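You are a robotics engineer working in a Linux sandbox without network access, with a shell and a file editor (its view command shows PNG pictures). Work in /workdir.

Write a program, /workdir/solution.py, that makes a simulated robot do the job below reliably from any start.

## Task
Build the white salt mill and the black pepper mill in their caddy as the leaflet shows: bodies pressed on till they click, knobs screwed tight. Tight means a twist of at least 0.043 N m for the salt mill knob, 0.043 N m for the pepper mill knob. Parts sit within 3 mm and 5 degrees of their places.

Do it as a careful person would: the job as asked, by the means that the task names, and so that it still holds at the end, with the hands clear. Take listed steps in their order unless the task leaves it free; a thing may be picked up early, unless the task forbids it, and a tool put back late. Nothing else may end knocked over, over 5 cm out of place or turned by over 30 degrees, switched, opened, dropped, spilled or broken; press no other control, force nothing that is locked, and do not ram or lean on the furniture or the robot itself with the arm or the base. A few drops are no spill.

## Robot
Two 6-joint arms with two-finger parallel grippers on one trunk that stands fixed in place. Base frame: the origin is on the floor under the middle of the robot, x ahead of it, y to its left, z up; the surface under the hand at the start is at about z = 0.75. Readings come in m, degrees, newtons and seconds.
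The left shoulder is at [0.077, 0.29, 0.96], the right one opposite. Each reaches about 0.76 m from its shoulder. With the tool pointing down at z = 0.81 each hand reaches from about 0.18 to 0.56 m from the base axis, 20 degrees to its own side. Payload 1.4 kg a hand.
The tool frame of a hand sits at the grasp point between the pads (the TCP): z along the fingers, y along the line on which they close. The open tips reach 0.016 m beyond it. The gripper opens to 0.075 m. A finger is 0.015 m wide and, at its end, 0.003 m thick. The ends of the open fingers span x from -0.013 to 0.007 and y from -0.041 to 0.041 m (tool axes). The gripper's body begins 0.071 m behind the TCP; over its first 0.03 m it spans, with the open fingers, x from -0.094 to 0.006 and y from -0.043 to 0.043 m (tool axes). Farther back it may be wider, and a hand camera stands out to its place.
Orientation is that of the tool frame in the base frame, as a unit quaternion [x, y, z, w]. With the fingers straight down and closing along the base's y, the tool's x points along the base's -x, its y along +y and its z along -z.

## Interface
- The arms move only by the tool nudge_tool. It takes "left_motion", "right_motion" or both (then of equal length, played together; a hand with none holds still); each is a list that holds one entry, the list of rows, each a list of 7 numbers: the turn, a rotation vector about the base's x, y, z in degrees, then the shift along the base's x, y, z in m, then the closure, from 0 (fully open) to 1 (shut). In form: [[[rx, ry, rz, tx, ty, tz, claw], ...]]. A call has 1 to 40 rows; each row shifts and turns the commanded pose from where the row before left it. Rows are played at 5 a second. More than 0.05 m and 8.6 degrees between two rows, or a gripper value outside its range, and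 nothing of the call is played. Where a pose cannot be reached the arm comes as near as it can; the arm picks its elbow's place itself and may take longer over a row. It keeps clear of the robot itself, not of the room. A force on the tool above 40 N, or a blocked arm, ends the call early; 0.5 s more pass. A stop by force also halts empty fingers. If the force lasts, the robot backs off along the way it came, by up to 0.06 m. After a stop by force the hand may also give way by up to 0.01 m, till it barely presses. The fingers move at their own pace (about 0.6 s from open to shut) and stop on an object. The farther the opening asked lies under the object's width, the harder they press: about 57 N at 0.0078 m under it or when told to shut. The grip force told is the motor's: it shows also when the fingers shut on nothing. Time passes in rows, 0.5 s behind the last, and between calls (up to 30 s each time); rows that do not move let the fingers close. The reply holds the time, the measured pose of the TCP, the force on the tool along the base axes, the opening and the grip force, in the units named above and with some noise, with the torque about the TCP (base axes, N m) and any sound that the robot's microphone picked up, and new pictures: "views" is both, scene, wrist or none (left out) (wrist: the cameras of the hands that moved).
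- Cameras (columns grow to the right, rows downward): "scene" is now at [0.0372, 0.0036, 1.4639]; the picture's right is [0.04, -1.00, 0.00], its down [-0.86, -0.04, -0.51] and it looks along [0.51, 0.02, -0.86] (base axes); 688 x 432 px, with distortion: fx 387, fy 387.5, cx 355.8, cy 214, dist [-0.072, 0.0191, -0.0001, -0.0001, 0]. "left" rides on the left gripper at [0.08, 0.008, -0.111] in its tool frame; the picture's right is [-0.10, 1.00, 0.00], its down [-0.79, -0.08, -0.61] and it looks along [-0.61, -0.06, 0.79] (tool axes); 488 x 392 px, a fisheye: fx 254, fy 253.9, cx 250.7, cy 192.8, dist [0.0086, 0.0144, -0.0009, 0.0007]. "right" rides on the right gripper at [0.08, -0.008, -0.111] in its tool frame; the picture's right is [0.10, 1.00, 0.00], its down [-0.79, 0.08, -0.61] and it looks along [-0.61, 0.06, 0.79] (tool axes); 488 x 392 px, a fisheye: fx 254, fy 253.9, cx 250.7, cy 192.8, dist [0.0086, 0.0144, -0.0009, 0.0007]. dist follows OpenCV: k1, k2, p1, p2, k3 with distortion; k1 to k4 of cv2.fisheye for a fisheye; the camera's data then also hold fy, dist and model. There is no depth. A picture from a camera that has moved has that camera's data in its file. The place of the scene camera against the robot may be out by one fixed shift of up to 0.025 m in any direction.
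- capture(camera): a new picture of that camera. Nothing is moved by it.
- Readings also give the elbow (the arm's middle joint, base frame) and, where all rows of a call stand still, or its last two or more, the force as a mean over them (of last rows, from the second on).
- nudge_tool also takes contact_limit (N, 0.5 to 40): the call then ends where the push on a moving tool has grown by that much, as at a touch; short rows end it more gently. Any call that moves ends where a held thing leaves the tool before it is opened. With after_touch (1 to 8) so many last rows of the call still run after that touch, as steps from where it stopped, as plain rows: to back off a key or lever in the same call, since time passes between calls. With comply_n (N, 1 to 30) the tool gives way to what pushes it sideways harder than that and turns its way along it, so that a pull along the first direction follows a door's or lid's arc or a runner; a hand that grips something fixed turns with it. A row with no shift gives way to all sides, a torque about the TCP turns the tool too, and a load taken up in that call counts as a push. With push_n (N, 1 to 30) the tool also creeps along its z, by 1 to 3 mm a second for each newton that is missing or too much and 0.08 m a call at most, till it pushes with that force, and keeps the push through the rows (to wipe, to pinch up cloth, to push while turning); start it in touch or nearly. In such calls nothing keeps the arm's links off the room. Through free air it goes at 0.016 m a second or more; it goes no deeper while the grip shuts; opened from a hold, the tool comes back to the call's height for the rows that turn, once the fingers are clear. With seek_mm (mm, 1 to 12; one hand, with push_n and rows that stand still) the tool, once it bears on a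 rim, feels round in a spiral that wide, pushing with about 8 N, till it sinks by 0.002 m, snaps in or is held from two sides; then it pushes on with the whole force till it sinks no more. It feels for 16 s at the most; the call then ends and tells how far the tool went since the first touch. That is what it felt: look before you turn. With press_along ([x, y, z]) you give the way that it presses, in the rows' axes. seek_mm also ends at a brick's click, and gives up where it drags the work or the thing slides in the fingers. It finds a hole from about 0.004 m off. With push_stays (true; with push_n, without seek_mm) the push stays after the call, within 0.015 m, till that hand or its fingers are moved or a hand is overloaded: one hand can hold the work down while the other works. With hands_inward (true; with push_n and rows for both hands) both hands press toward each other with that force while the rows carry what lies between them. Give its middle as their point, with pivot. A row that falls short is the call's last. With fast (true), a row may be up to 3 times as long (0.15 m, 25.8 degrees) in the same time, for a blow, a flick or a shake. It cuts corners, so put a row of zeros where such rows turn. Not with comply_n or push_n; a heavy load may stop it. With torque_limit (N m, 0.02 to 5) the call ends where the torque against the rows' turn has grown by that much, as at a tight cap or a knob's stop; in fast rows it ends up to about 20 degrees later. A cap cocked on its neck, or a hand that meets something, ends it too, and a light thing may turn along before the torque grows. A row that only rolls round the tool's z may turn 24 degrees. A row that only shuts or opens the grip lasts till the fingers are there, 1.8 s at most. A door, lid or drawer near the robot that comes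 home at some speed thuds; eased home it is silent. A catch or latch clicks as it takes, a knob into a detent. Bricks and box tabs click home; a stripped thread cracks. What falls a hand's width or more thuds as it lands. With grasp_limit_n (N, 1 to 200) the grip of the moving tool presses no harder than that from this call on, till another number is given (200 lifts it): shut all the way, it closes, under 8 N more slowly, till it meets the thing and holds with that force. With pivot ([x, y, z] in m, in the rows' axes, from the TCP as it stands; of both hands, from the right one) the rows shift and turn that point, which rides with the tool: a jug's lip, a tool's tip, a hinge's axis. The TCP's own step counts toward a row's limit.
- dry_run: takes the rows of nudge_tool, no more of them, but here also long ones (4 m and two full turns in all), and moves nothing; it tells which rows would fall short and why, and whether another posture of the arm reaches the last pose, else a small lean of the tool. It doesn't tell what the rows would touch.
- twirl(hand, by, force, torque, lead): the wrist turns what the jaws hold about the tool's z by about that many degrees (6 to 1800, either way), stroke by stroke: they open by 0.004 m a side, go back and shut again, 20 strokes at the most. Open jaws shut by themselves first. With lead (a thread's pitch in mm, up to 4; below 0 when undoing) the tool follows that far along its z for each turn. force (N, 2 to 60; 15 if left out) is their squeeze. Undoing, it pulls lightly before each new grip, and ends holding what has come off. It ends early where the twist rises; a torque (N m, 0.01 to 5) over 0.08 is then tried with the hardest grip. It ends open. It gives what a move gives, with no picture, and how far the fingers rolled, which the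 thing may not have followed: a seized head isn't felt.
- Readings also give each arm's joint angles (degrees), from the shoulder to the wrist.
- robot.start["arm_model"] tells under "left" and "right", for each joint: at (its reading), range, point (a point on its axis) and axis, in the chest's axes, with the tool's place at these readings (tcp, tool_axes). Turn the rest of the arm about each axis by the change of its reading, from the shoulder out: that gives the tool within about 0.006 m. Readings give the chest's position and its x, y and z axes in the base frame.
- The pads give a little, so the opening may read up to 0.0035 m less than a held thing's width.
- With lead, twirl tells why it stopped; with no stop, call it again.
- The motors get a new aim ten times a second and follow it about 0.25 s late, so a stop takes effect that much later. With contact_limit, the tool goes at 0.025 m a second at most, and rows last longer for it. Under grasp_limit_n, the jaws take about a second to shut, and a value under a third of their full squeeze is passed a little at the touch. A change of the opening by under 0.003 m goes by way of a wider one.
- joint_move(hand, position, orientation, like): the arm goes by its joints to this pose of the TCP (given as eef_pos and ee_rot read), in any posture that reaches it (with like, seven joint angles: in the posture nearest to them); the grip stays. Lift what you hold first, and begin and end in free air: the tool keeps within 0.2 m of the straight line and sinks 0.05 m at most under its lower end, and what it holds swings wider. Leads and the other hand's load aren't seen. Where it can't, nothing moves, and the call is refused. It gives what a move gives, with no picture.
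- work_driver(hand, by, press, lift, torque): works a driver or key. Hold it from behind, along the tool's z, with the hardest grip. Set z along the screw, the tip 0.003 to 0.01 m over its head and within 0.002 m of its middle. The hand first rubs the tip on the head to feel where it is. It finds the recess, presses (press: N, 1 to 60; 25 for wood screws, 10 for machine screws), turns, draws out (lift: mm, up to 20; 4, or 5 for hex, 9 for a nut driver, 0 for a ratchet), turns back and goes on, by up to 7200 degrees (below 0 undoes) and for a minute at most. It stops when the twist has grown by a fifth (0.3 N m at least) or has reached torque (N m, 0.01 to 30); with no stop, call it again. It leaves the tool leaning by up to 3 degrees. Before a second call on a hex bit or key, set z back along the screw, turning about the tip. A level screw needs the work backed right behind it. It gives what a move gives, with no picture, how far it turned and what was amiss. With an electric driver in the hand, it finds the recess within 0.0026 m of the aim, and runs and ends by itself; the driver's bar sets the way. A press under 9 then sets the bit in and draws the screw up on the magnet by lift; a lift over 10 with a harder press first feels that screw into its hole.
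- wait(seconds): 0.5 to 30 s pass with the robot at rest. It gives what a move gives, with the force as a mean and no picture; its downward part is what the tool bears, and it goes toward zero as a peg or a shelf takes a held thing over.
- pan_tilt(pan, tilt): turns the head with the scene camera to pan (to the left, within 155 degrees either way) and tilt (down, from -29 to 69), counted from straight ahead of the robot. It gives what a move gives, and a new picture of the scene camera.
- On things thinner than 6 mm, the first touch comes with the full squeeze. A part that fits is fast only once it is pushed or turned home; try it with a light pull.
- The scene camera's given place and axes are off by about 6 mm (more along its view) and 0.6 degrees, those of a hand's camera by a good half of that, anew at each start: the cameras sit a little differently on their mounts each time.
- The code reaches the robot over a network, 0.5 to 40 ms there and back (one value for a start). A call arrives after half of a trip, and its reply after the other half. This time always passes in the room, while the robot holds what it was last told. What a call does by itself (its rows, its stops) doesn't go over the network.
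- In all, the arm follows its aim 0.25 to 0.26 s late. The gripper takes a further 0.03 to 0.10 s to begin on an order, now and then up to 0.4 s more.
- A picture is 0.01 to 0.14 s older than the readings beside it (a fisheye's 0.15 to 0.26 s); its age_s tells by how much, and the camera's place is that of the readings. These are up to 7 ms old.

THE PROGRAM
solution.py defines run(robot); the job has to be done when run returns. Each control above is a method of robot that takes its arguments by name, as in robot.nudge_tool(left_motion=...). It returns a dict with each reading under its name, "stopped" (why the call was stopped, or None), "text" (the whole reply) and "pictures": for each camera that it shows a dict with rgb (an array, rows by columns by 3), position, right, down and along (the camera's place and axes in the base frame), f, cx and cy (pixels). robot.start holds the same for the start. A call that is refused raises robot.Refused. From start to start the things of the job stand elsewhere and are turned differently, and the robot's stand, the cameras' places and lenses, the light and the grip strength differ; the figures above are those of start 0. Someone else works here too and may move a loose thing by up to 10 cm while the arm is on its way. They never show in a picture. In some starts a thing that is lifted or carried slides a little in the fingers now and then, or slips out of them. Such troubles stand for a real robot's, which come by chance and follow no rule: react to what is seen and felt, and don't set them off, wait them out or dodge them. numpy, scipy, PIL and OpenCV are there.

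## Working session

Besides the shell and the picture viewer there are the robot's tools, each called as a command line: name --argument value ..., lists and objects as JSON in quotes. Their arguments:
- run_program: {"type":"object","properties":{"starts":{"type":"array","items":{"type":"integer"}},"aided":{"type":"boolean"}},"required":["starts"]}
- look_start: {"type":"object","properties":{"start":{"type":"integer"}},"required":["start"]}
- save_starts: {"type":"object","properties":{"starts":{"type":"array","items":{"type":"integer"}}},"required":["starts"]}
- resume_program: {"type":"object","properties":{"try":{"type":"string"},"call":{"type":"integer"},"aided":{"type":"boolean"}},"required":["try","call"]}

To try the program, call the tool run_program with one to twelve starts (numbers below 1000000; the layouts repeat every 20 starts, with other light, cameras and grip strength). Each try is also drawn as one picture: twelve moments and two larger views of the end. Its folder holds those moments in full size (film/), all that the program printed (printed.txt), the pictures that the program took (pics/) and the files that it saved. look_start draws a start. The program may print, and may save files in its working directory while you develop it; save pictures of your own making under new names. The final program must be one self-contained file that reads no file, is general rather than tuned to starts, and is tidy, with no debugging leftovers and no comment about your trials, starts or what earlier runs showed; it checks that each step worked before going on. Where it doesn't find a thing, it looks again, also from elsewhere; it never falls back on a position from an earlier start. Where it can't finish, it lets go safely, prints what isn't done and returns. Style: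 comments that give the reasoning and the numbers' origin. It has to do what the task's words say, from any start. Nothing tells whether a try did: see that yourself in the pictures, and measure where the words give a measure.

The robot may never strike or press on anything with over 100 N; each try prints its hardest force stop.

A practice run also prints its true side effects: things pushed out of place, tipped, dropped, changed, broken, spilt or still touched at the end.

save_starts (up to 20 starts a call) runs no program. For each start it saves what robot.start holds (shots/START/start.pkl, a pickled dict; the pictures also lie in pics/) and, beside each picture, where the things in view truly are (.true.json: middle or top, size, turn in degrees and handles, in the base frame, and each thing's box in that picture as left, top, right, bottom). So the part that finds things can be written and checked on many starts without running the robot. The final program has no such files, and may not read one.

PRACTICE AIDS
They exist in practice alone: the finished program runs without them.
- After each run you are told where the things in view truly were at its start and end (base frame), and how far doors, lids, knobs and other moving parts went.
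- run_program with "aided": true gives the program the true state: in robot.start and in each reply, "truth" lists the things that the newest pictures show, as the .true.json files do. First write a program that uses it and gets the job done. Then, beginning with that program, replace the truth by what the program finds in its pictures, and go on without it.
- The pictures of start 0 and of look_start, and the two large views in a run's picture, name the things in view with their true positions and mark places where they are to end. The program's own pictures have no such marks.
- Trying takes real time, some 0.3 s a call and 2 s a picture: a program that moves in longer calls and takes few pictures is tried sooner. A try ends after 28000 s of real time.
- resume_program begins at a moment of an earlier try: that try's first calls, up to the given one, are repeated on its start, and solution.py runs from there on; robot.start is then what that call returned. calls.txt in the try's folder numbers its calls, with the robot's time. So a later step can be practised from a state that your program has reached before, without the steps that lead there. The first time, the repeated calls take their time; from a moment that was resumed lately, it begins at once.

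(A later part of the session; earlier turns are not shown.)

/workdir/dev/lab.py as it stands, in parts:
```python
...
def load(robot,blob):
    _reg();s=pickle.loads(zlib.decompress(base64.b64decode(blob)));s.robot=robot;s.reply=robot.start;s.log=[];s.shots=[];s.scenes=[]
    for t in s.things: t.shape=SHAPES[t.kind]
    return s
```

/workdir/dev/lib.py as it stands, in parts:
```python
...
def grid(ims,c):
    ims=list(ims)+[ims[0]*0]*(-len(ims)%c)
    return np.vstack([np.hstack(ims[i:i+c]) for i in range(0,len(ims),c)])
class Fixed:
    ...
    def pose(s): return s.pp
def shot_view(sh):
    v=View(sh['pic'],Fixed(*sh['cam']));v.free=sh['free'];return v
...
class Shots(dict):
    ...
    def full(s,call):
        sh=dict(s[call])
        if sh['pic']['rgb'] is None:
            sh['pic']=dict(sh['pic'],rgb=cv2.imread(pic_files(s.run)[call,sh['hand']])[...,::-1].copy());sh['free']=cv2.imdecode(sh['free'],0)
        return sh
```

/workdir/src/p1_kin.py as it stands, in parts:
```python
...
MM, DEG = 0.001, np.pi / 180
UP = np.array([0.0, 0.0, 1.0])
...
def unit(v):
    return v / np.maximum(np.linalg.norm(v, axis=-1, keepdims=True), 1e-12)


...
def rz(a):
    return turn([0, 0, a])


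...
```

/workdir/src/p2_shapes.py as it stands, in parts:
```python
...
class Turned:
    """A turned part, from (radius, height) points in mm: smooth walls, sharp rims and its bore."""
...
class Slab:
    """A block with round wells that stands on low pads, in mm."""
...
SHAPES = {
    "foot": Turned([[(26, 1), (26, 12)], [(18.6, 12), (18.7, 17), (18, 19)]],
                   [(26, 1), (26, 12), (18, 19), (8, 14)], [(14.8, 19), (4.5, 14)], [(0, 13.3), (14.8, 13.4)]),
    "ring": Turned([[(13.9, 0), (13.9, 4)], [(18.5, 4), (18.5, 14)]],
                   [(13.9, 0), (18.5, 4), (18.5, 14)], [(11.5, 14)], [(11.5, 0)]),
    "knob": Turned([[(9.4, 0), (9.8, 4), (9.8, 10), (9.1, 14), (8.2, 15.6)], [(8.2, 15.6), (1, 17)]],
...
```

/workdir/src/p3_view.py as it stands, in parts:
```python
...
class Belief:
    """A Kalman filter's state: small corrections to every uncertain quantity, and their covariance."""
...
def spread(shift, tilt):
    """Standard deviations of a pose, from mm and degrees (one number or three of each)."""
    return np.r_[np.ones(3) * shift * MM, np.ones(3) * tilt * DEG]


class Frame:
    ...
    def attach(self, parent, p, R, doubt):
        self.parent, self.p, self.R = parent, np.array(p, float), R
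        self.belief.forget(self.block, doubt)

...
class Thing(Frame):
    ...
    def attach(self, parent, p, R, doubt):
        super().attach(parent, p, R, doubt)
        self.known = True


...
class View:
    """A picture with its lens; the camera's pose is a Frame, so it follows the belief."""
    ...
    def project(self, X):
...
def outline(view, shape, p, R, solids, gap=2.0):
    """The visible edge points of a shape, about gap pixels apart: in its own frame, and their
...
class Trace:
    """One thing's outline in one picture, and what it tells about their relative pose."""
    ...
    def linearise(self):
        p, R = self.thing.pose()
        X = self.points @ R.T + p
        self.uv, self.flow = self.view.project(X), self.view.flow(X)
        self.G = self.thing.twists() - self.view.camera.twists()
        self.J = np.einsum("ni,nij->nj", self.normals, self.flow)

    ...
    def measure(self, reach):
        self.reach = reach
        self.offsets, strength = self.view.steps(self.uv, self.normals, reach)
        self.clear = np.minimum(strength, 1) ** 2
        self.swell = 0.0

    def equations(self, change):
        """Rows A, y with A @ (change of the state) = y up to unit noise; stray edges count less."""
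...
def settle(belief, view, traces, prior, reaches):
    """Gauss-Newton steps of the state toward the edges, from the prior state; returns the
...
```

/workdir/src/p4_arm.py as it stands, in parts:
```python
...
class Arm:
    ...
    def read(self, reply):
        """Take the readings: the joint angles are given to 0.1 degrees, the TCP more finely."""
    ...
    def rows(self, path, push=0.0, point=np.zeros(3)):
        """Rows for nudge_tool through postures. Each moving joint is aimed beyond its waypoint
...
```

View /workdir/tmp/a.png

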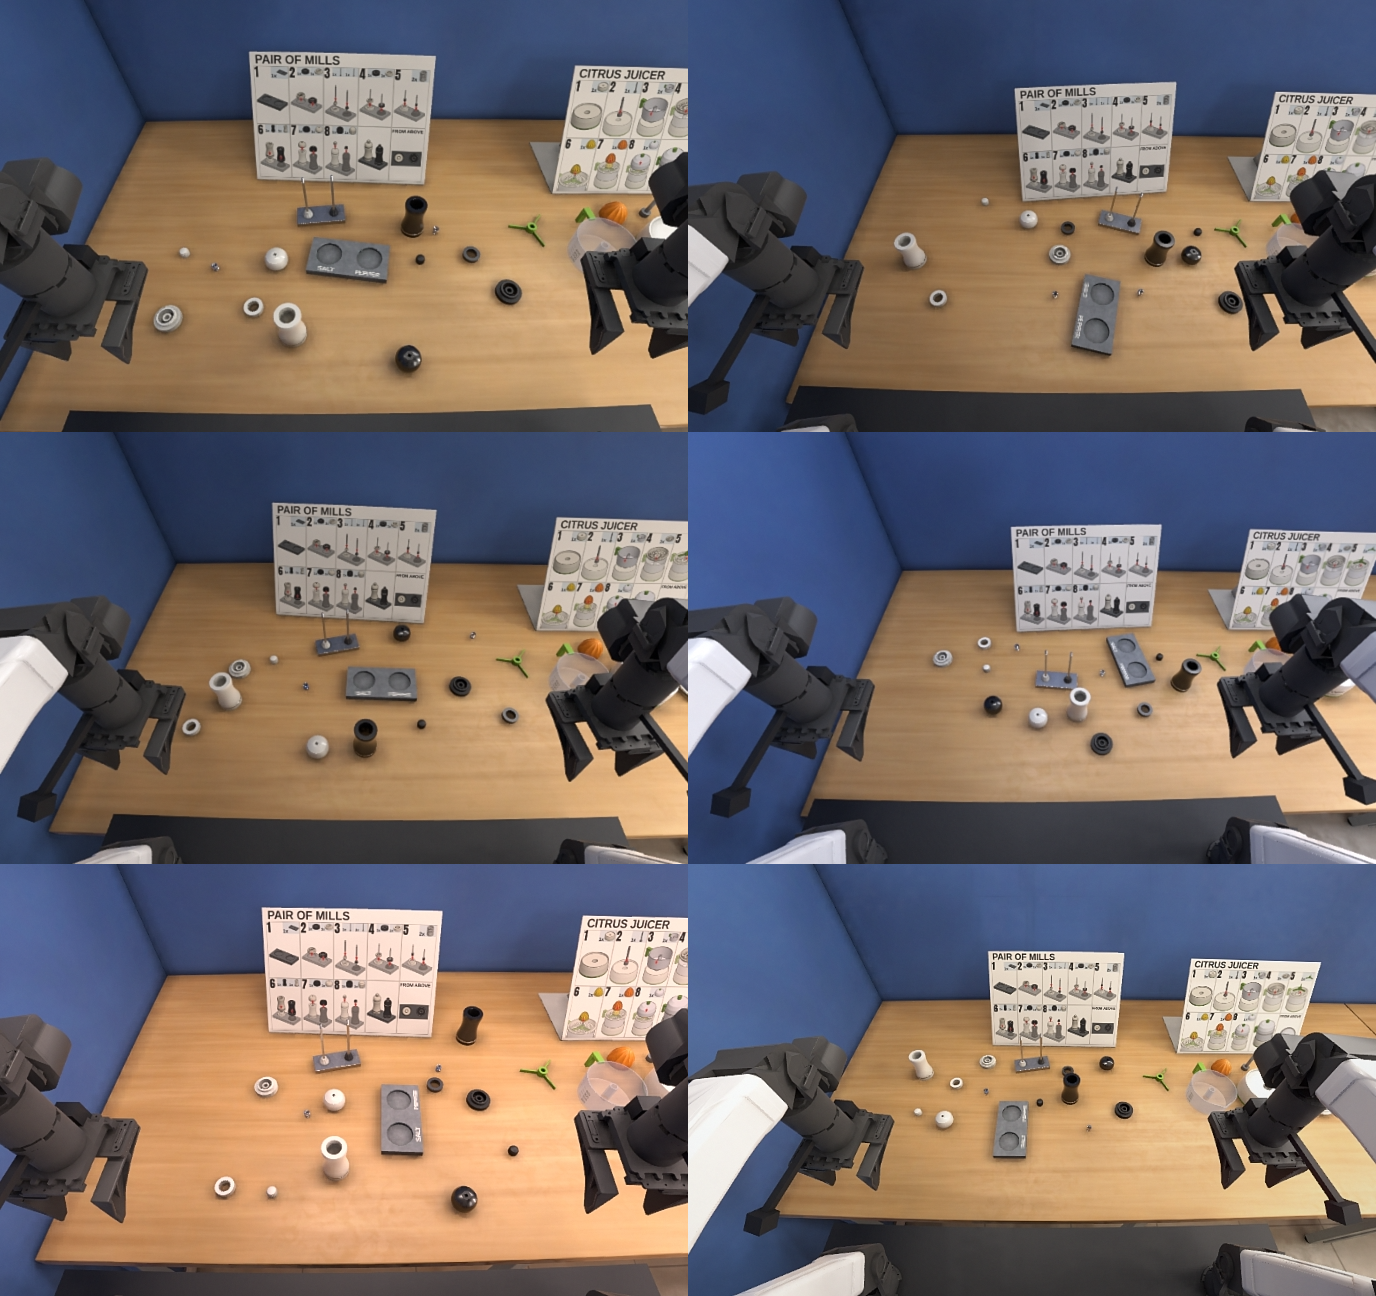

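```bash
cd /workdir && grep -h "MOVED" runs/020_start*/log.txt | awk '{print $2,$3}' | sort | uniq -c; grep "MOVED caddy\|MOVED holder" runs/020_start*/log.txt | head; grep -B1 -A3 "isn't where" runs/020_start[35]/log.txt | cut -c1-170; cat dev/ba.py | head -80
```

```text
      2 pepper body
      7 pepper foot
      2 pepper head
      5 pepper knob
     11 pepper ring
     24 pepper shaft
      2 pepper spring
      1 salt body
      2 salt foot
      3 salt ring
      8 salt shaft
      1 salt spring
runs/020_start3/log.txt- look 125 r [-0.5  1.  -0. ] [ 0.1 -0.   0.2] lag0.3 w58.8 cpu0.7 pri:4 | pepper ring err [-44.5 -70.7   0. ] tilt 0/0.0
runs/020_start3/log.txt:SETBACK 125 the pepper ring isn't where it was
runs/020_start3/log.txt-back_off() [125 t322]
runs/020_start3/log.txt- look 127 r [-0.1  0.4 -0.6] [0.  0.1 0. ] lag0.6 w74.9 cpu0.6 pri:5 | pepper ring err [-44.5 -70.7   0. ] tilt 0/0.0
runs/020_start3/log.txt-rest(right) [127 t326]
--
runs/020_start5/log.txt- look 282 r [-0.1  0.3  0.1] [ 0.  -0.   0.1] lag0.5 w70.0 cpu0.8 phe:29 | pepper head err [-0.7 -1.3  0. ] tilt 0/0.0
runs/020_start5/log.txt:SETBACK 282 the pepper head isn't where it was
runs/020_start5/log.txt-back_off() [282 t652]
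runs/020_start5/log.txt- look 284 r [ 0.3 -0.2 -0.1] [ 0.  -0.  -0.1] lag0.2 w74.8 cpu0.6 phe:32 | pepper head err [-0.7 -1.3  0. ] tilt 0/0.0
runs/020_start5/log.txt-rest(right) [284 t657]
--
runs/020_start5/log.txt- look 287 r [-0.1  0.3 -0.1] [-0.   0.   0.1] lag0.2 w69.9 cpu0.8 phe:29 | pepper head err [-0.7 -1.3  0. ] tilt 0/0.0
runs/020_start5/log.txt:SETBACK 287 the pepper head isn't where it was
runs/020_start5/log.txt-back_off() [287 t667]
runs/020_start5/log.txt- look 289 r [ 0.2  0.2 -0. ] [ 0.  -0.1  0.1] lag0.4 w75.1 cpu0.6 phe:32 | pepper head err [-0.7 -1.2  0. ] tilt 0/0.0
runs/020_start5/log.txt-rest(right) [289 t671]
exec(open('/workdir/dev/lib.py').read())
M={
'foot':(dict(R=(26,0),zc=(1,.5),zs=(12,1),rc=(18.3,1),zb=(16,1),rb=(18.9,1),rt=(17.5,1),H=(19,0),ri=(15.2,1),ro=(7.3,1),zB=(14,2),rh=(4.4,1)),
  lambda p:Turned([[(p.R,p.zc),(p.R,p.zs)],[(p.rc,p.zs),(p.rc,p.zb-.5)],[(p.rb,p.zb),(p.rt,p.H)]],[(p.R,p.zc),(p.R,p.zs),(p.rb,p.zb),(p.rt,p.H),(p.ro,p.zB)],[(p.ri,p.H),(p.rh,p.zB)],[(0,p.zB-.7),(15,p.zB-.6)])),
'ring':(dict(rs=(14.3,1),zs=(4,1),R=(18.5,.3),H=(14,0),ri=(11.6,1)),
  lambda p:Turned([[(p.rs,0),(p.rs,p.zs)],[(p.R,p.zs),(p.R,p.H)]],[(p.rs,0),(p.R,p.zs),(p.R,p.H)],[(p.ri,p.H)],[(11,0)])),
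'knob':(dict(r0=(9.5,.5),r1=(9.8,.3),r2=(9.5,.5),r3=(8,1),H=(17,.3)),
  lambda p:Turned([[(p.r0,0),(p.r1,4),(p.r1,10),(p.r2,14),(p.r3,p.H)]],[(p.r0,0),(p.r3,p.H)])),
'spring':(dict(R=(6.5,.5),z0=(0,1),H=(16,1)),lambda p:Turned([[(p.R,p.z0),(p.R,p.H)]],[(p.R,p.z0),(p.R,p.H)])),
'head':(dict(rs=(13.6,1),zs=(6,1),r0=(23.2,1),r1=(23.8,.2),r2=(24,.1),r3=(22.8,1),z4=(28,2),r4=(20,1),r5=(15,1),r6=(8,.5)),
  lambda p:Turned([[(p.rs,0),(p.rs,p.zs)],[(p.r0,p.zs),(p.r1,9),(p.r2,15),(p.r3,22),(p.r4,p.z4)],[(p.r4,p.z4),(p.r5,31.5),(p.r6,34)]],[(p.rs,0),(p.r0,p.zs),(p.r4,p.z4)])),
'body':(dict(r0=(26,0),r1=(26,.3),r2=(25,1),r3=(22.5,1),r4=(20.7,1),r5=(20,1),r6=(20.9,1),r7=(22.4,1),r8=(23,1),ri=(14.5,1)),
  lambda p:Turned([[(p.r0,0),(p.r1,10),(p.r2,18),(p.r3,27),(p.r4,36),(p.r5,50),(p.r6,63),(p.r7,76),(p.r8,88)]],[(p.r0,0),(p.r8,88)],[(p.ri,88)],[(14,0)])),
'shaft':(dict(rp=(3.4,1),z0=(10,1),R=(11,.2),z1=(24,2),r1=(7,1),rr=(3,1),z2=(122,2),rt=(2.5,.5)),
  lambda p:Turned([[(p.rp,0),(p.rp,p.z0)],[(p.R,p.z0),(p.r1,p.z1)],[(p.rr,p.z1),(p.rr,p.z2)],[(p.rt,p.z2),(p.rt,134)]],[(p.R,p.z0),(p.r1,p.z1),(p.rt,134)])),
'caddy':(dict(a=(168.3,.3),b=(84.3,.3),h=(16.3,1),wx=(42,1),wy=(4,1),r=(27,1)),lambda p:Slab((p.a,p.b,p.h),[(-p.wx,p.wy),(p.wx,p.wy)],p.r,7.5)),
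'holder':(dict(a=(110.3,.3),b=(48.3,.3),h=(12.1,.3)),lambda p:Slab((p.a,p.b,p.h))),
}
from types import SimpleNamespace as NS
kind=sys.argv[1];spec,make=M[kind];names=[k for k,v in spec.items() if v[1]>0];P={k:v[0] for k,v in spec.items()}
BAD={'007':lambda c,n:c>10 and not(c in(12,13,18,19,34,35,40,41) and n.endswith('foot') or c in(56,57,62,63,64,81,82,87,88,89) and n.endswith('shaft'))}
S=[]
for f in sorted(glob.glob('runs/*/shots.pkl')):
    run=f.split('/')[1][:3]
    if run in('004','005','006'): continue
    for sh in pickle.load(open(f,'rb')):
        v=None
        for n,pose in sh['things'].items():
            if n.split()[-1]!=kind or BAD.get(run,lambda c,n:0)(sh['call'],n): continue
            if v is None: v=shot_view(sh)
            if 'other' in sh:
                v.free=np.pad(np.ones((v.height-8,v.width-8),np.uint8),4);y,x=np.ogrid[:v.height,:v.width];v.free[np.hypot(x-v.K[0,2],y-v.K[1,2])>1.06*v.K[0,0]]=0
            b=Belief();t=Thing(b,kind);loose='other' in sh;t.attach(None,*pose,spread(4 if loose else 1,2 if loose else .4));v.camera.twists=lambda:np.zeros((6,6))
            d=np.linalg.norm(pose[0]-v.p)
            if d>.42 or not v.at(v.free,v.project(pose[0]+pose[1][:,2]*.008))[0]: continue
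            S.append(NS(v=v,t=t,b=b,P0=b.P.copy(),others=[(SHAPES[m.split()[-1]],*q) for m,q in sh['things'].items() if m!=n],tag=f'{run}:{sh["call"]}',white=n.startswith('salt'),d=d))
def shift(shape,new,X):
    if isinstance(shape,Slab):
        i=np.array([np.argmin(np.linalg.norm(shape.rows[:,:3]-x,axis=1)) for x in X]);return new.rows[i,:3]-X
    r=np.hypot(X[:,0],X[:,1]);rz_=np.c_[r,X[:,2]];D=np.zeros((len(X),2))
    w=np.vstack(shape.walls);i=np.linalg.norm(rz_[:,None]-w[:,:2],axis=2).argmin(1)
    w2=np.vstack([np.array([np.interp(np.linspace(0,1,len(a)),np.linspace(0,1,len(b)),b[:,k]) for k in range(4)]).T if len(a)!=len(b) else b for a,b in zip(shape.walls,new.walls)])
    D=((w2[i,:2]-w[i,:2])*w[i,2:]).sum(1)[:,None]*w[i,2:]
    for a,b in zip(shape.rims,new.rims):
        k=np.linalg.norm(rz_-a[0,[0,2]],axis=1)<1e-7;D[k]=b[0,[0,2]]-a[0,[0,2]]
    return np.c_[X[:,:2]/r[:,None]*D[:,:1],D[:,1]]
rng=np.random.default_rng(0)
for it in range(5):
    shape=make(NS(**P));alts=[make(NS(**{**P,k:P[k]+.01})) for k in names];n=len(names)
    H=np.diag([1/spec[k][1]**2 for k in names]+[1/.3**2]*2);g=np.r_[[(spec[k][0]-P[k])/spec[k][1]**2 for k in names],0,0];sup=[];used=0
    for s in S:
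        s.t.shape=shape;tr=lambda:Trace(s.v,s.t,s.others+[(shape,*s.t.pose())]);t=tr()
        if len(t.points)<20: s.sup=0;continue
        t.linearise()
        if it==0 and t.doubt()>2: search(s.b,s.v,[t],rng);t=tr()
        if len(t.points)<20: s.sup=0;continue
        settle(s.b,s.v,[t],np.zeros(6),(3,2,1.5) if it==0 else(1.5,));t.linearise();t.measure(2 if it<2 else 1.5);t.equations(np.zeros(6));t.equations(np.zeros(6));s.sup=t.support;sup.append(t.support)
        if t.support<.4: continue
        R=s.t.pose()[1];miss=t.offsets-t.swell;w=np.sqrt(t.clear/(1+(miss/.6)**2)**1.5)/.6
        Js=np.stack([np.einsum('nj,nj->n',t.J[:,:3],shift(shape,a,t.points)@R.T)/.01 for a in alts],1)
        one=np.ones(len(w));Js=np.c_[Js,one*s.white,one*(not s.white)];Jn=np.c_[t.J@t.G,one]
        A=np.c_[Js,Jn]*w[:,None];N=A.T@A;y=A.T@(t.offsets*w);m=n+2
        pr=np.diag(np.r_[1/np.diag(s.P0),1/.15**2]);N[m:,m:]+=pr;y[m:]-=pr@np.r_[s.b.x,0]
        K=N[:m,m:]@np.linalg.inv(N[m:,m:]);k=.3 if s.d>.22 else 1;H+=k*(N[:m,:m]-K@N[m:,:m]);g+=k*(y[:m]-K@y[m:]);used+=1
    d=np.linalg.solve(H,g);sd=np.sqrt(np.diag(np.linalg.inv(H)))
    for k,x in zip(names,d): P[k]+=x*1.3
    if it in(0,4): print(kind,used,len(S),'sup %.2f'%np.median(sup),' '.join('%s=%.2f(%.2f)'%(k,P[k],e) for k,e in zip(names,sd)),'swell',d[-2:])
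S.sort(key=lambda s:s.d);print([(s.tag,round(s.sup,2)) for s in S[:12]])
ims=[]
for s in S[:12]:
    im=draw(s.v,[s.t],s.others+[(shape,*s.t.pose())],4,False);p,R=s.t.pose();c=(s.v.project(p+R[:,2]*shape.height/2)[0]*4).astype(int);h=int(1.3*max(shape.radius,shape.height/2)/s.d*254*4)
    im=cv2.getRectSubPix(im,(2*h,2*h),(float(c[0]),float(c[1])));im=cv2.resize(im,(340,340),interpolation=cv2.INTER_AREA);cv2.putText(im,s.tag,(5,18),0,.55,(0,255,255),1);ims.append(im)
cv2.imwrite(f'tmp/ba_{kind}.png',grid(ims,4))

print('dz',np.median([s.b.x[:3]*1000 for s in S if s.sup>.5],axis=0))
```

```bash
cd /workdir && python3 zoom.py 020_start3:244,245:salt_head 020_start0:195:salt_head 020_start5:200:salt_head 020_start8:341:pepper_head 020_start9:340:salt_head -o -c 3 -n 460 -g 0.8
```

```text
Traceback (most recent call last):
  File "/workdir/zoom.py", line 10, in <module>
    for sh in [C[run].full(int(call))]:
               ~~~~~~~~~~~^^^^^^^^^^^
  File "<string>", line 39, in full
KeyError: 341
```

View /workdir/tmp/a.png

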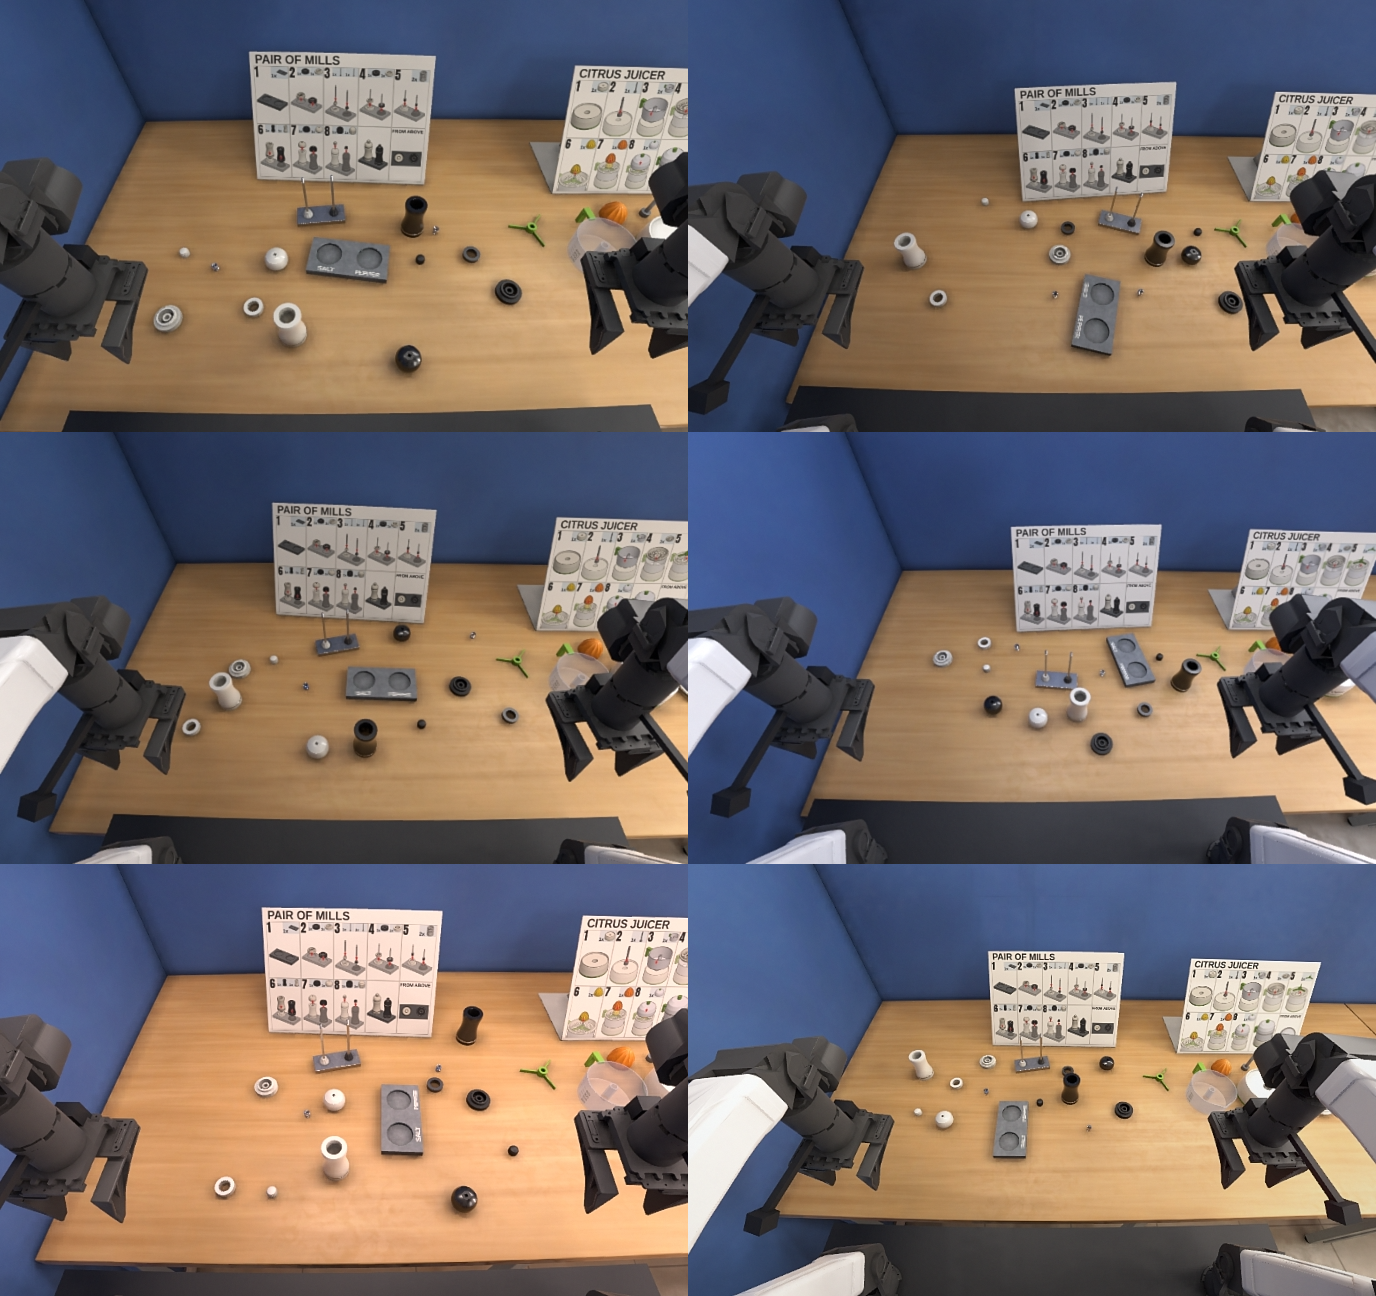

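```bash
cd /workdir && cat > dev/ba2.py <<'E'
exec(open('/workdir/dev/lib.py').read())
from types import SimpleNamespace as NS
exec(open('/workdir/dev/ba_models.py').read())
kind=sys.argv[1];spec,make=M[kind];names=[k for k,v in spec.items() if v[1]>0];P={k:v[0] for k,v in spec.items()}
S=[]
for d in sorted(glob.glob('runs/020_*')):
    R_=Shots(os.path.basename(d));seen={}
    for c,sh in R_.items():
        for n,(p,R) in sh['things'].items():
            u=sh['truth'].get(n)
            if n.split()[-1]!=kind or not u or u['call']!=c or u['tilt']>2: continue
            if n not in sh['sup']: continue
            if kind=='caddy': R=rz(u['yaw']*DEG)
            p=np.array(u['centre'])-R[:,2]*SHAPES[kind].height/2
            held=sh['held']==n
            if not held and p[2]<.752: p[2]=.75
            ray=(p+R[:,2]*SHAPES[kind].height/2-sh['cam'][0]);dist=np.linalg.norm(ray)
            if dist>(.3 if kind in('caddy','body','shaft') else .23): continue
            key=(n,held,p[2]<.752,tuple((ray/.025).round()))
            if key in seen: continue
            seen[key]=1
            f=R_.full(c);v=shot_view(f);b=Belief();t=Thing(b,kind);t.attach(None,p,R,spread(.7,.6 if held else .2));v.camera.twists=lambda:np.zeros((6,6));v.image=v.image.astype(np.uint8)
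            S.append(NS(v=v,t=t,b=b,P0=b.P.copy(),others=[(SHAPES[m.split()[-1]],*q) for m,q in sh['things'].items() if m!=n],tag=f'{d[14:]}:{c}',white=n.startswith('salt'),d=dist,ray=ray/dist,state='held' if held else 'table' if p[2]<.753 else 'home'))
def shift(shape,new,X):
    if isinstance(shape,Slab):
        i=np.array([np.argmin(np.linalg.norm(shape.rows[:,:3]-x,axis=1)) for x in X]);return new.rows[i,:3]-X
    r=np.hypot(X[:,0],X[:,1]);rz_=np.c_[r,X[:,2]];D=np.zeros((len(X),2))
    w=np.vstack(shape.walls);i=np.linalg.norm(rz_[:,None]-w[:,:2],axis=2).argmin(1)
    w2=np.vstack([np.array([np.interp(np.linspace(0,1,len(a)),np.linspace(0,1,len(b)),b[:,k]) for k in range(4)]).T if len(a)!=len(b) else b for a,b in zip(shape.walls,new.walls)])
    D=((w2[i,:2]-w[i,:2])*w[i,2:]).sum(1)[:,None]*w[i,2:]
    for a,b in zip(shape.rims,new.rims):
        k=np.linalg.norm(rz_-a[0,[0,2]],axis=1)<1e-7;D[k]=b[0,[0,2]]-a[0,[0,2]]
    return np.c_[X[:,:2]/r[:,None]*D[:,:1],D[:,1]]
for it in range(6):
    shape=make(NS(**P));alts=[make(NS(**{**P,k:P[k]+.01})) for k in names];n=len(names)
    H=np.diag([1/spec[k][1]**2 for k in names]+[1/.3**2]*2);g=np.r_[[(spec[k][0]-P[k])/spec[k][1]**2 for k in names],0,0];sup=[];used=0
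    for s in S:
        im=s.v.image;s.v.image=im.astype(np.float32)
        s.t.shape=shape;tr=lambda:Trace(s.v,s.t,s.others+[(shape,*s.t.pose())]);t=tr();s.sup=0
        if len(t.points)>=20:
            s.b.P=s.P0*(1 if it<5 else 9)
            settle(s.b,s.v,[t],np.zeros(6),(3,2,1.5) if it==0 else(1.5,));t.linearise();t.measure(2 if it<2 else 1.5);t.equations(np.zeros(6));t.equations(np.zeros(6));s.sup=t.support;sup.append(t.support)
        s.v.image=im
        if s.sup<.35 or it==5: continue
        R=s.t.pose()[1];miss=t.offsets-t.swell;w=np.sqrt(t.clear/(1+(miss/.6)**2)**1.5)/.6
        Js=np.stack([np.einsum('nj,nj->n',t.J[:,:3],shift(shape,a,t.points)@R.T)/.01 for a in alts],1)
        one=np.ones(len(w));Js=np.c_[Js,one*s.white,one*(not s.white)];Jn=np.c_[t.J@t.G,one]
        A=np.c_[Js,Jn]*w[:,None];N=A.T@A;y=A.T@(t.offsets*w);m=n+2
        pr=np.diag(np.r_[1/np.diag(s.P0),1/.15**2]);N[m:,m:]+=pr;y[m:]-=pr@np.r_[s.b.x,0]
        K=N[:m,m:]@np.linalg.inv(N[m:,m:]);H+=N[:m,:m]-K@N[m:,:m];g+=y[:m]-K@y[m:];used+=1
    if it==5: break
    d=np.linalg.solve(H,g);sd=np.sqrt(np.diag(np.linalg.inv(H)))
    for k,x in zip(names,d): P[k]+=x*1.3
    if it in(0,4): print(kind,used,len(S),'sup %.2f'%np.median(sup),' '.join('%s=%.2f(%.2f)'%(k,P[k],e) for k,e in zip(names,sd)),'swell',d[-2:])
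for st in('table','held','home'):
  for wh in(1,0):
    E=np.array([np.r_[s.b.x[:3]@s.ray,s.b.x[:3]@np.cross(s.ray,unit(np.cross(UP,s.ray))),s.sup/1000]*1000 for s in S if s.state==st and s.white==wh and s.sup>.3])
    if len(E): print(' ',st,'white' if wh else 'black',len(E),'depth, up, sup',E.mean(0),'sd',E.std(0))
S.sort(key=lambda s:s.d);ims=[]
for s in [s for st in('table','held','home') for wh in (1,0) for s in [x for x in S if x.state==st and x.white==wh][:12:6]][:12]:
    p,R=s.t.pose();v=s.v;n=340;c=p+R[:,2]*shape.height/2;w=2.5*max(shape.radius,shape.height/2)
    f=unit(c-v.p);x=unit(np.cross(f,R[:,2]));y=np.cross(f,x);q=(np.arange(n)+.5)/n*w-w/2
    uv=v.project((c+q[None,:,None]*x+q[:,None,None]*y).reshape(-1,3)).reshape(n,n,2).astype(np.float32)
    im=cv2.remap(v.rgb[...,::-1],uv[...,0],uv[...,1],cv2.INTER_CUBIC);im=((im/255)**.7*255).astype(np.uint8)
    X=outline(v,shape,p,R,s.others+[(shape,p,R)],gap=1.5)[0]@R.T+p-v.p;X=X/(X@f)[:,None]*np.linalg.norm(c-v.p)
    for i,j in zip((X@x/w+.5)*n,(X@y/w+.5)*n):
        if 0<=i<n and 0<=j<n: im[int(j),int(i)]=(0,255,0)
    cv2.putText(im,s.tag,(5,18),0,.55,(0,255,255),1);ims.append(im)
cv2.imwrite(f'tmp/ba_{kind}.png',grid(ims,4))
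E
cat > dev/ba_models.py <<'E'
M={
'foot':(dict(R=(26,.3),zc=(1,.5),zs=(12,1),rc=(18.6,1),zb=(17,1),rb=(18.7,1),rt=(18,1),H=(19,.2),ri=(14.8,1),ro=(8,1),zB=(14,1),rh=(4.5,1)),
  lambda p:Turned([[(p.R,p.zc),(p.R,p.zs)],[(p.rc,p.zs),(p.rb,p.zb),(p.rt,p.H)]],[(p.R,p.zc),(p.R,p.zs),(p.rt,p.H),(p.ro,p.zB)],[(p.ri,p.H),(p.rh,p.zB)],[(0,p.zB-.7),(14.8,p.zB-.6)])),
'ring':(dict(rs=(13.9,1),zs=(4,1),R=(18.5,.3),H=(14,.2),ri=(11.5,1)),
  lambda p:Turned([[(p.rs,0),(p.rs,p.zs)],[(p.R,p.zs),(p.R,p.H)]],[(p.rs,0),(p.R,p.zs),(p.R,p.H)],[(p.ri,p.H)],[(11.5,0)])),
'knob':(dict(r0=(9.4,.5),z0=(0,.3),r1=(9.8,.3),r2=(9.1,.5),r3=(8.2,1),z3=(15.6,1),H=(17,.3)),
  lambda p:Turned([[(p.r0,p.z0),(p.r1,4),(p.r1,10),(p.r2,14),(p.r3,p.z3)],[(p.r3,p.z3),(1,p.H)]],[(p.r0,p.z0),(p.r3,p.z3)])),
'spring':(dict(R=(6.2,.5),z0=(.2,1),H=(15.8,1)),lambda p:Turned([[(p.R,p.z0),(p.R,p.H)]],[(p.R,p.z0),(p.R,p.H)])),
'head':(dict(rs=(13.6,1),zs=(6,1),r0=(23.3,1),r1=(23.8,.5),r2=(24,.3),r3=(22.8,1),z4=(27.4,2),r4=(20.4,1),z5=(31.5,1),z6=(34,.5)),
  lambda p:Turned([[(p.rs,0),(p.rs,p.zs)],[(p.r0,p.zs),(p.r1,9),(p.r2,15),(p.r3,22),(p.r4,p.z4)],[(p.r4,p.z4),(14,p.z5),(8,p.z6)]],[(p.rs,0),(p.r0,p.zs),(p.r4,p.z4)])),
'body':(dict(r0=(26,.3),r1=(26,.3),r2=(25,1),r3=(22.5,1),r4=(20.7,1),r5=(20,1),r6=(20.8,1),r7=(22.8,1),r8=(23,1),H=(88,.3),ri=(14.5,1)),
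  lambda p:Turned([[(p.r0,0),(p.r1,10),(p.r2,18),(p.r3,27),(p.r4,36),(p.r5,50),(p.r6,63),(p.r7,76),(p.r8,p.H)]],[(p.r0,0),(p.r8,p.H)],[(p.ri,p.H)],[(14.5,0)])),
'shaft':(dict(rp=(3.4,1),z0=(10.3,1),R=(11,.3),z1=(24,2),r1=(6.5,1),rr=(2.8,1),z2=(122,2),rt=(2.3,.5),H=(134,.5)),
  lambda p:Turned([[(p.rp,0),(p.rp,10)],[(p.R,p.z0),(p.r1,p.z1)],[(p.rr,p.z1),(p.rr,p.z2)],[(p.rt,p.z2),(p.rt,p.H)]],[(p.R,p.z0),(p.r1,p.z1),(p.rt,p.H)])),
'caddy':(dict(a=(168,.5),b=(83.6,.5),h=(17.8,1),z0=(1.8,1),wx=(43,1),wy=(4,1),r=(27.7,1)),lambda p:Slab((p.a,p.b,p.h),p.z0,[(-p.wx,p.wy),(p.wx,p.wy)],p.r,7.4)),
}
E
export OMP_NUM_THREADS=1; (python3 dev/ba2.py head; python3 dev/ba2.py foot ) > tmp/o1.txt 2>&1 & (python3 dev/ba2.py knob; python3 dev/ba2.py ring; python3 dev/ba2.py body) > tmp/o2.txt 2>&1; wait; cat tmp/o1.txt tmp/o2.txt
```

```text
head 313 324 sup 0.68 rs=12.92(0.14) zs=6.54(0.05) r0=23.28(0.03) r1=23.67(0.03) r2=24.02(0.03) r3=23.03(0.03) z4=27.95(0.05) r4=20.34(0.03) z5=31.95(0.05) z6=34.24(0.06) swell [-0.01 -0.22]
head 318 324 sup 0.73 rs=13.23(0.09) zs=7.16(0.05) r0=23.33(0.03) r1=23.54(0.04) r2=24.02(0.03) r3=23.20(0.03) z4=28.21(0.04) r4=20.24(0.03) z5=32.03(0.05) z6=34.11(0.06) swell [-0.02 -0.23]
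  table white 57 depth, up, sup [ 0.36 -0.14  0.83] sd [0.6  0.3  0.09]
  table black 32 depth, up, sup [ 0.89 -0.04  0.79] sd [0.86 0.44 0.09]
  held white 40 depth, up, sup [0.67 0.19 0.68] sd [0.66 0.47 0.08]
  held black 24 depth, up, sup [1.05 0.32 0.74] sd [0.84 0.48 0.1 ]
  home white 105 depth, up, sup [-0.39 -0.06  0.71] sd [1.06 0.44 0.07]
  home black 60 depth, up, sup [ 0.57 -0.11  0.73] sd [0.91 0.52 0.09]
foot 433 457 sup 0.79 R=26.09(0.02) zc=0.95(0.05) zs=11.91(0.05) rc=18.79(0.03) zb=16.10(0.19) rb=18.83(0.02) rt=18.04(0.02) H=18.98(0.05) ri=14.89(0.02) ro=8.08(0.02) zB=13.97(0.05) rh=4.74(0.02) swell [0.04 0.02]
foot 434 457 sup 0.81 R=26.08(0.02) zc=0.92(0.05) zs=11.88(0.05) rc=19.05(0.02) zb=16.30(0.24) rb=19.00(0.03) rt=18.03(0.02) H=18.95(0.05) ri=14.87(0.02) ro=8.08(0.02) zB=13.99(0.05) rh=4.99(0.02) swell [ 0.02 -0.  ]
  table white 23 depth, up, sup [ 0.02 -0.41  0.82] sd [0.42 0.29 0.08]
  table black 16 depth, up, sup [ 0.29 -0.4   0.83] sd [0.57 0.3  0.04]
  held white 27 depth, up, sup [-0.19 -0.52  0.79] sd [0.73 0.45 0.09]
  held black 18 depth, up, sup [ 0.11 -0.35  0.79] sd [0.55 0.29 0.04]
  home white 192 depth, up, sup [0.   0.09 0.82] sd [0.48 0.55 0.1 ]
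  home black 159 depth, up, sup [-0.07  0.11  0.76] sd [0.68 0.44 0.1 ]
knob 188 197 sup 0.82 r0=9.38(0.03) z0=-0.38(0.07) r1=9.90(0.03) r2=8.73(0.04) r3=8.13(0.03) z3=14.80(0.06) H=16.88(0.13) swell [-0.01 -0.18]
knob 188 197 sup 0.85 r0=9.48(0.03) z0=-0.21(0.06) r1=9.97(0.02) r2=8.65(0.05) r3=8.18(0.03) z3=14.82(0.06) H=17.24(0.09) swell [-0.05 -0.23]
  table white 30 depth, up, sup [-0.15  0.03  0.8 ] sd [0.6  0.33 0.1 ]
  table black 66 depth, up, sup [0.89 0.22 0.91] sd [0.49 0.41 0.03]
  held white 6 depth, up, sup [-0.11 -0.21  0.9 ] sd [0.81 0.55 0.05]
  held black 8 depth, up, sup [0.42 0.11 0.93] sd [0.8  0.32 0.04]
  home white 44 depth, up, sup [ 0.03 -0.04  0.76] sd [0.81 0.37 0.11]
  home black 33 depth, up, sup [ 0.19 -0.1   0.77] sd [0.66 0.44 0.1 ]
ring 239 247 sup 0.85 rs=13.91(0.07) zs=3.81(0.04) R=18.43(0.02) H=13.80(0.04) ri=11.64(0.02) swell [0.13 0.1 ]
ring 236 247 sup 0.86 rs=13.84(0.07) zs=3.81(0.04) R=18.43(0.02) H=13.79(0.04) ri=11.64(0.02) swell [0.14 0.1 ]
  table white 27 depth, up, sup [ 0.17 -0.07  0.89] sd [0.57 0.55 0.05]
  table black 34 depth, up, sup [ 0.07 -0.2   0.9 ] sd [0.86 0.42 0.04]
  held white 20 depth, up, sup [-0.39  0.15  0.82] sd [0.44 0.61 0.11]
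  held black 17 depth, up, sup [-0.18  0.04  0.78] sd [0.74 0.68 0.12]
  home white 78 depth, up, sup [0.04 0.09 0.81] sd [0.51 0.47 0.08]
  home black 61 depth, up, sup [-0.2  -0.18  0.85] sd [0.51 0.46 0.08]
body 656 673 sup 0.79 r0=25.94(0.01) r1=25.93(0.01) r2=24.92(0.02) r3=22.57(0.02) r4=20.96(0.02) r5=20.09(0.01) r6=20.90(0.01) r7=22.94(0.01) r8=23.04(0.01) H=87.98(0.02) ri=14.70(0.01) swell [ 0.14 -0.1 ]
body 655 673 sup 0.80 r0=25.88(0.02) r1=25.89(0.01) r2=24.87(0.01) r3=22.55(0.02) r4=21.04(0.01) r5=20.12(0.01) r6=20.94(0.01) r7=22.99(0.01) r8=23.01(0.01) H=87.92(0.02) ri=14.75(0.01) swell [ 0.17 -0.08]
  table white 135 depth, up, sup [-0.26 -0.06  0.81] sd [0.73 0.41 0.08]
  table black 136 depth, up, sup [ 0.34 -0.09  0.88] sd [0.91 0.34 0.06]
  held white 14 depth, up, sup [-0.95 -0.55  0.83] sd [0.57 0.4  0.04]
  held black 20 depth, up, sup [-0.37 -0.18  0.86] sd [0.69 0.51 0.03]
  home white 185 depth, up, sup [-0.59  0.    0.78] sd [0.73 0.49 0.08]
  home black 165 depth, up, sup [ 0.09 -0.2   0.76] sd [0.84 0.59 0.09]
```

View /workdir/tmp/ba_head.png

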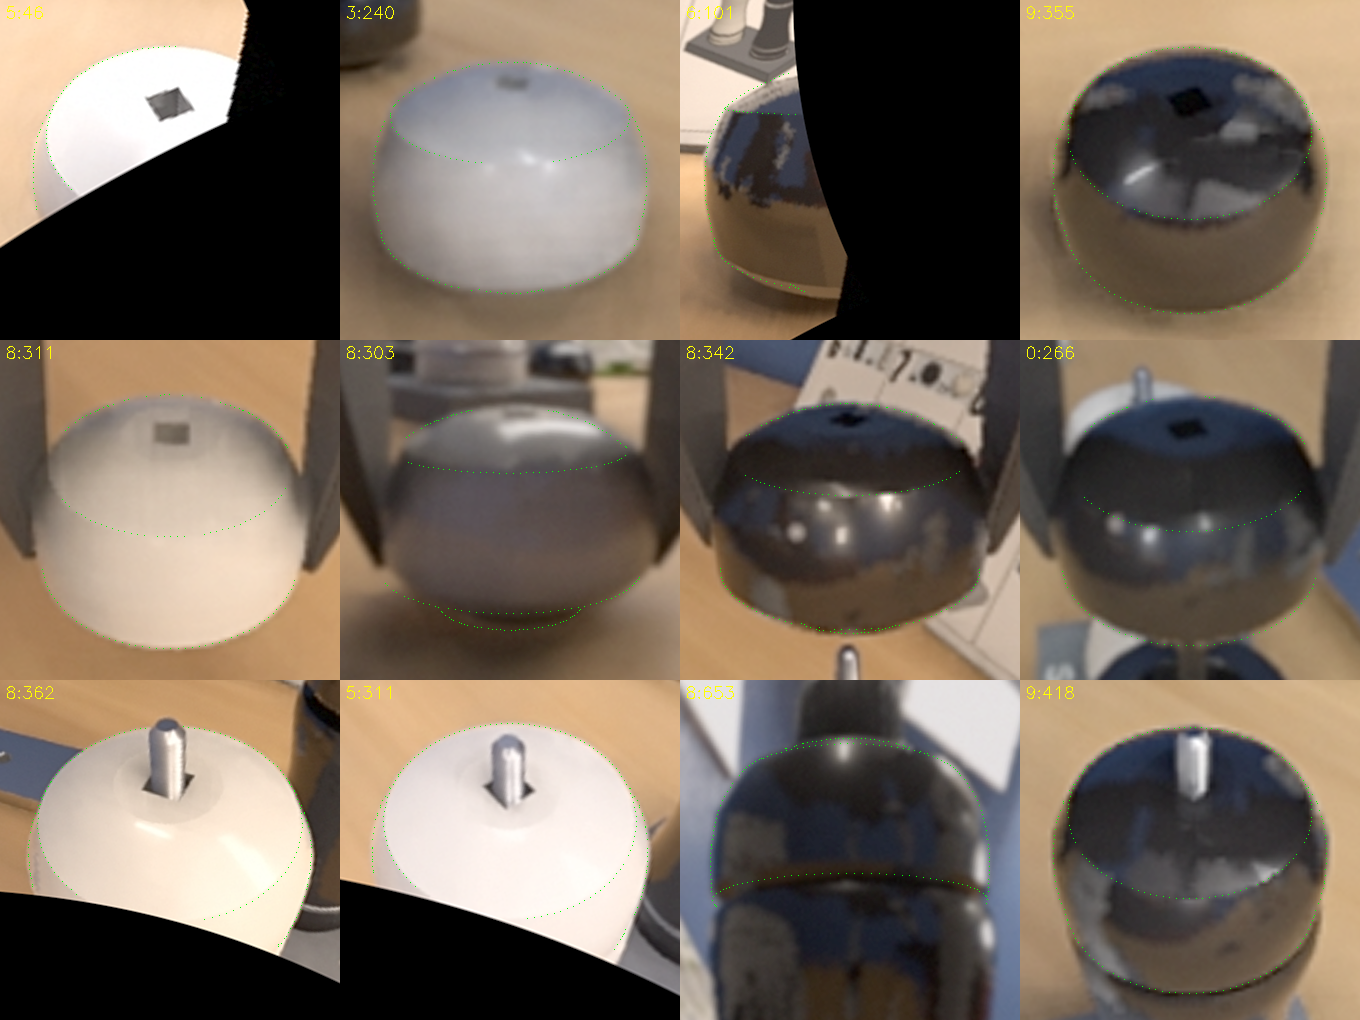

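```bash
cd /workdir && sed -i 's/^def shift(shape,new,X):/if len(sys.argv)>2: S=[s for s in S if s.state!="home"]\ndef shift(shape,new,X):/' dev/ba2.py && sed -i "s/rs=(13.6,1),zs=(6,1),r0=(23.3,1),r1=(23.8,.5),r2=(24,.3),r3=(22.8,1),z4=(27.4,2),r4=(20.4,1),z5=(31.5,1)/rs=(13.6,.1),zs=(7.2,1),r0=(23.3,1),r1=(23.6,.5),r2=(24,.3),r3=(23.2,1),z4=(28.2,2),r4=(20.2,1),z5=(32,1)/" dev/ba_models.py; export OMP_NUM_THREADS=1; (python3 dev/ba2.py head x; python3 dev/ba2.py spring x; python3 dev/ba2.py shaft ) > tmp/o1.txt 2>&1 & (python3 dev/ba2.py knob x; python3 dev/ba2.py caddy) > tmp/o2.txt 2>&1; wait; cat tmp/o1.txt tmp/o2.txt
```

```text
head 153 156 sup 0.76 rs=13.58(0.07) zs=7.55(0.06) r0=23.48(0.04) r1=23.67(0.05) r2=24.14(0.04) r3=23.29(0.04) z4=28.31(0.05) r4=20.32(0.04) z5=32.14(0.07) z6=34.17(0.08) swell [-0.22 -0.36]
head 152 156 sup 0.77 rs=13.77(0.07) zs=7.85(0.05) r0=23.54(0.04) r1=23.65(0.05) r2=24.10(0.04) r3=23.23(0.04) z4=28.30(0.05) r4=20.25(0.04) z5=32.08(0.07) z6=34.14(0.08) swell [-0.14 -0.3 ]
  table white 57 depth, up, sup [ 0.1  -0.22  0.83] sd [0.63 0.34 0.08]
  table black 32 depth, up, sup [ 0.74 -0.15  0.8 ] sd [0.91 0.44 0.08]
  held white 40 depth, up, sup [0.48 0.09 0.67] sd [0.53 0.45 0.1 ]
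  held black 24 depth, up, sup [0.91 0.27 0.75] sd [0.65 0.45 0.09]
spring 100 108 sup 0.73 R=6.27(0.04) z0=-0.20(0.13) H=15.40(0.12) swell [-0.22 -0.26]
spring 99 108 sup 0.76 R=6.15(0.04) z0=-0.09(0.13) H=15.33(0.12) swell [-0.05 -0.08]
  table white 32 depth, up, sup [ 0.12 -0.19  0.77] sd [0.53 0.44 0.07]
  table black 43 depth, up, sup [0.12 0.04 0.76] sd [0.34 0.3  0.06]
  held white 12 depth, up, sup [0.07 0.14 0.73] sd [0.31 0.48 0.1 ]
  held black 13 depth, up, sup [0.16 0.14 0.78] sd [0.46 0.52 0.09]
shaft 790 864 sup 0.74 rp=3.57(0.06) z0=10.07(0.05) R=11.17(0.02) z1=23.79(0.05) r1=6.56(0.02) rr=2.94(0.01) z2=122.00(2.00) rt=2.31(0.01) H=133.71(0.04) swell [0.07 0.07]
shaft 783 864 sup 0.77 rp=3.76(0.06) z0=10.14(0.05) R=11.45(0.02) z1=23.79(0.05) r1=6.68(0.02) rr=3.12(0.01) z2=122.00(2.00) rt=2.37(0.01) H=133.68(0.04) swell [-0.08 -0.1 ]
  table white 37 depth, up, sup [-0.38  0.02  0.81] sd [0.73 0.32 0.07]
  table black 85 depth, up, sup [ 0.12 -0.17  0.85] sd [1.   0.34 0.06]
  held white 21 depth, up, sup [ 0.33 -0.01  0.77] sd [0.9  0.42 0.09]
  held black 17 depth, up, sup [ 1.08 -0.47  0.8 ] sd [1.03 0.46 0.06]
  home white 310 depth, up, sup [0.1  0.1  0.75] sd [0.51 0.52 0.11]
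  home black 314 depth, up, sup [0.02 0.02 0.74] sd [0.46 0.52 0.11]
knob 111 114 sup 0.85 r0=9.45(0.05) z0=-0.20(0.10) r1=9.96(0.04) r2=8.80(0.06) r3=8.21(0.05) z3=14.88(0.09) H=17.12(0.25) swell [-0.09 -0.26]
knob 111 114 sup 0.88 r0=9.58(0.05) z0=-0.03(0.09) r1=10.02(0.04) r2=8.80(0.08) r3=8.28(0.05) z3=14.94(0.08) H=17.39(0.14) swell [-0.15 -0.34]
  table white 30 depth, up, sup [-0.03 -0.06  0.81] sd [0.69 0.31 0.09]
  table black 66 depth, up, sup [1.   0.13 0.9 ] sd [0.53 0.42 0.03]
  held white 6 depth, up, sup [-0.08 -0.33  0.89] sd [0.95 0.56 0.04]
  held black 8 depth, up, sup [ 0.47 -0.01  0.91] sd [0.89 0.32 0.04]
Traceback (most recent call last):
  File "/workdir/dev/ba2.py", line 47, in <module>
    Js=np.stack([np.einsum('nj,nj->n',t.J[:,:3],shift(shape,a,t.points)@R.T)/.01 for a in alts],1)
                                                ~~~~~^^^^^^^^^^^^^^^^^^
  File "/workdir/dev/ba2.py", line 27, in shift
    i=np.array([np.argmin(np.linalg.norm(shape.rows[:,:3]-x,axis=1)) for x in X]);return new.rows[i,:3]-X
                                                                                         ~~~~~~~~^^^^^^
IndexError: index 1321 is out of bounds for axis 0 with size 1320
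```

```bash
cd /workdir && cat > tmp/t1.py <<'E'
exec(open('/workdir/dev/lib.py').read())
def scene(run):
    S=pickle.load(open(f'/workdir/runs/{run}/scenes.pkl','rb'))[0];p=S['reply']['pictures']['scene']
    return View(p,Fixed(p['position'],np.c_[p['right'],p['down'],p['along']]))
def maps(v):
    im=cv2.GaussianBlur(v.rgb.astype(np.float32),(0,0),.5)+6
    L=np.log(im);warm=L[...,0]-L[...,2];hue=L[...,1]-(L[...,0]+L[...,2])/2
    k=(v.free>0)&(warm>.35)&(np.abs(hue)<.2)&(im[...,0]>70)
    w=np.median(L[k],axis=0);print(np.exp(w))
    return warm/(w[0]-w[2]),hue-(w[1]-(w[0]+w[2])/2),np.exp(L[...,1]-w[1])
ims=[]
for r in('020_start0','020_start5','020_start6'):
    v=scene(r);a,h,b=maps(v);c=lambda x:cv2.resize(x[150:330,190:600],None,fx=1.2,fy=1.2)
    cm=lambda x:cv2.applyColorMap(np.clip(x*255,0,255).astype(np.uint8),cv2.COLORMAP_TURBO)
    ims+=[c(v.rgb[...,::-1]),c(cm(a/1.5)),c(cm(b/1.5))]
for r,k in(('020_start0',5),('020_start5',8),('020_start6',9)):
    S=Shots(r);v=shot_view(S.full(min(c for c in S if c>=k)));a,h,b=maps(v);c=lambda x:cv2.resize(x[20:236,:],(492,216))
    ims+=[c(v.rgb[...,::-1]),c(cm(a/1.5)),c(cm(b/1.5))]
cv2.imwrite('/workdir/tmp/a.png',grid(ims,3))
E
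OMP_NUM_THREADS=1 python3 tmp/t1.py
```

```text
[169.57 132.72  91.04]
[230.58 167.86 116.13]
[206.01 159.53 106.93]
[161.08 117.99  78.57]
[223.6  169.   118.01]
[238.92 178.11 118.82]
```

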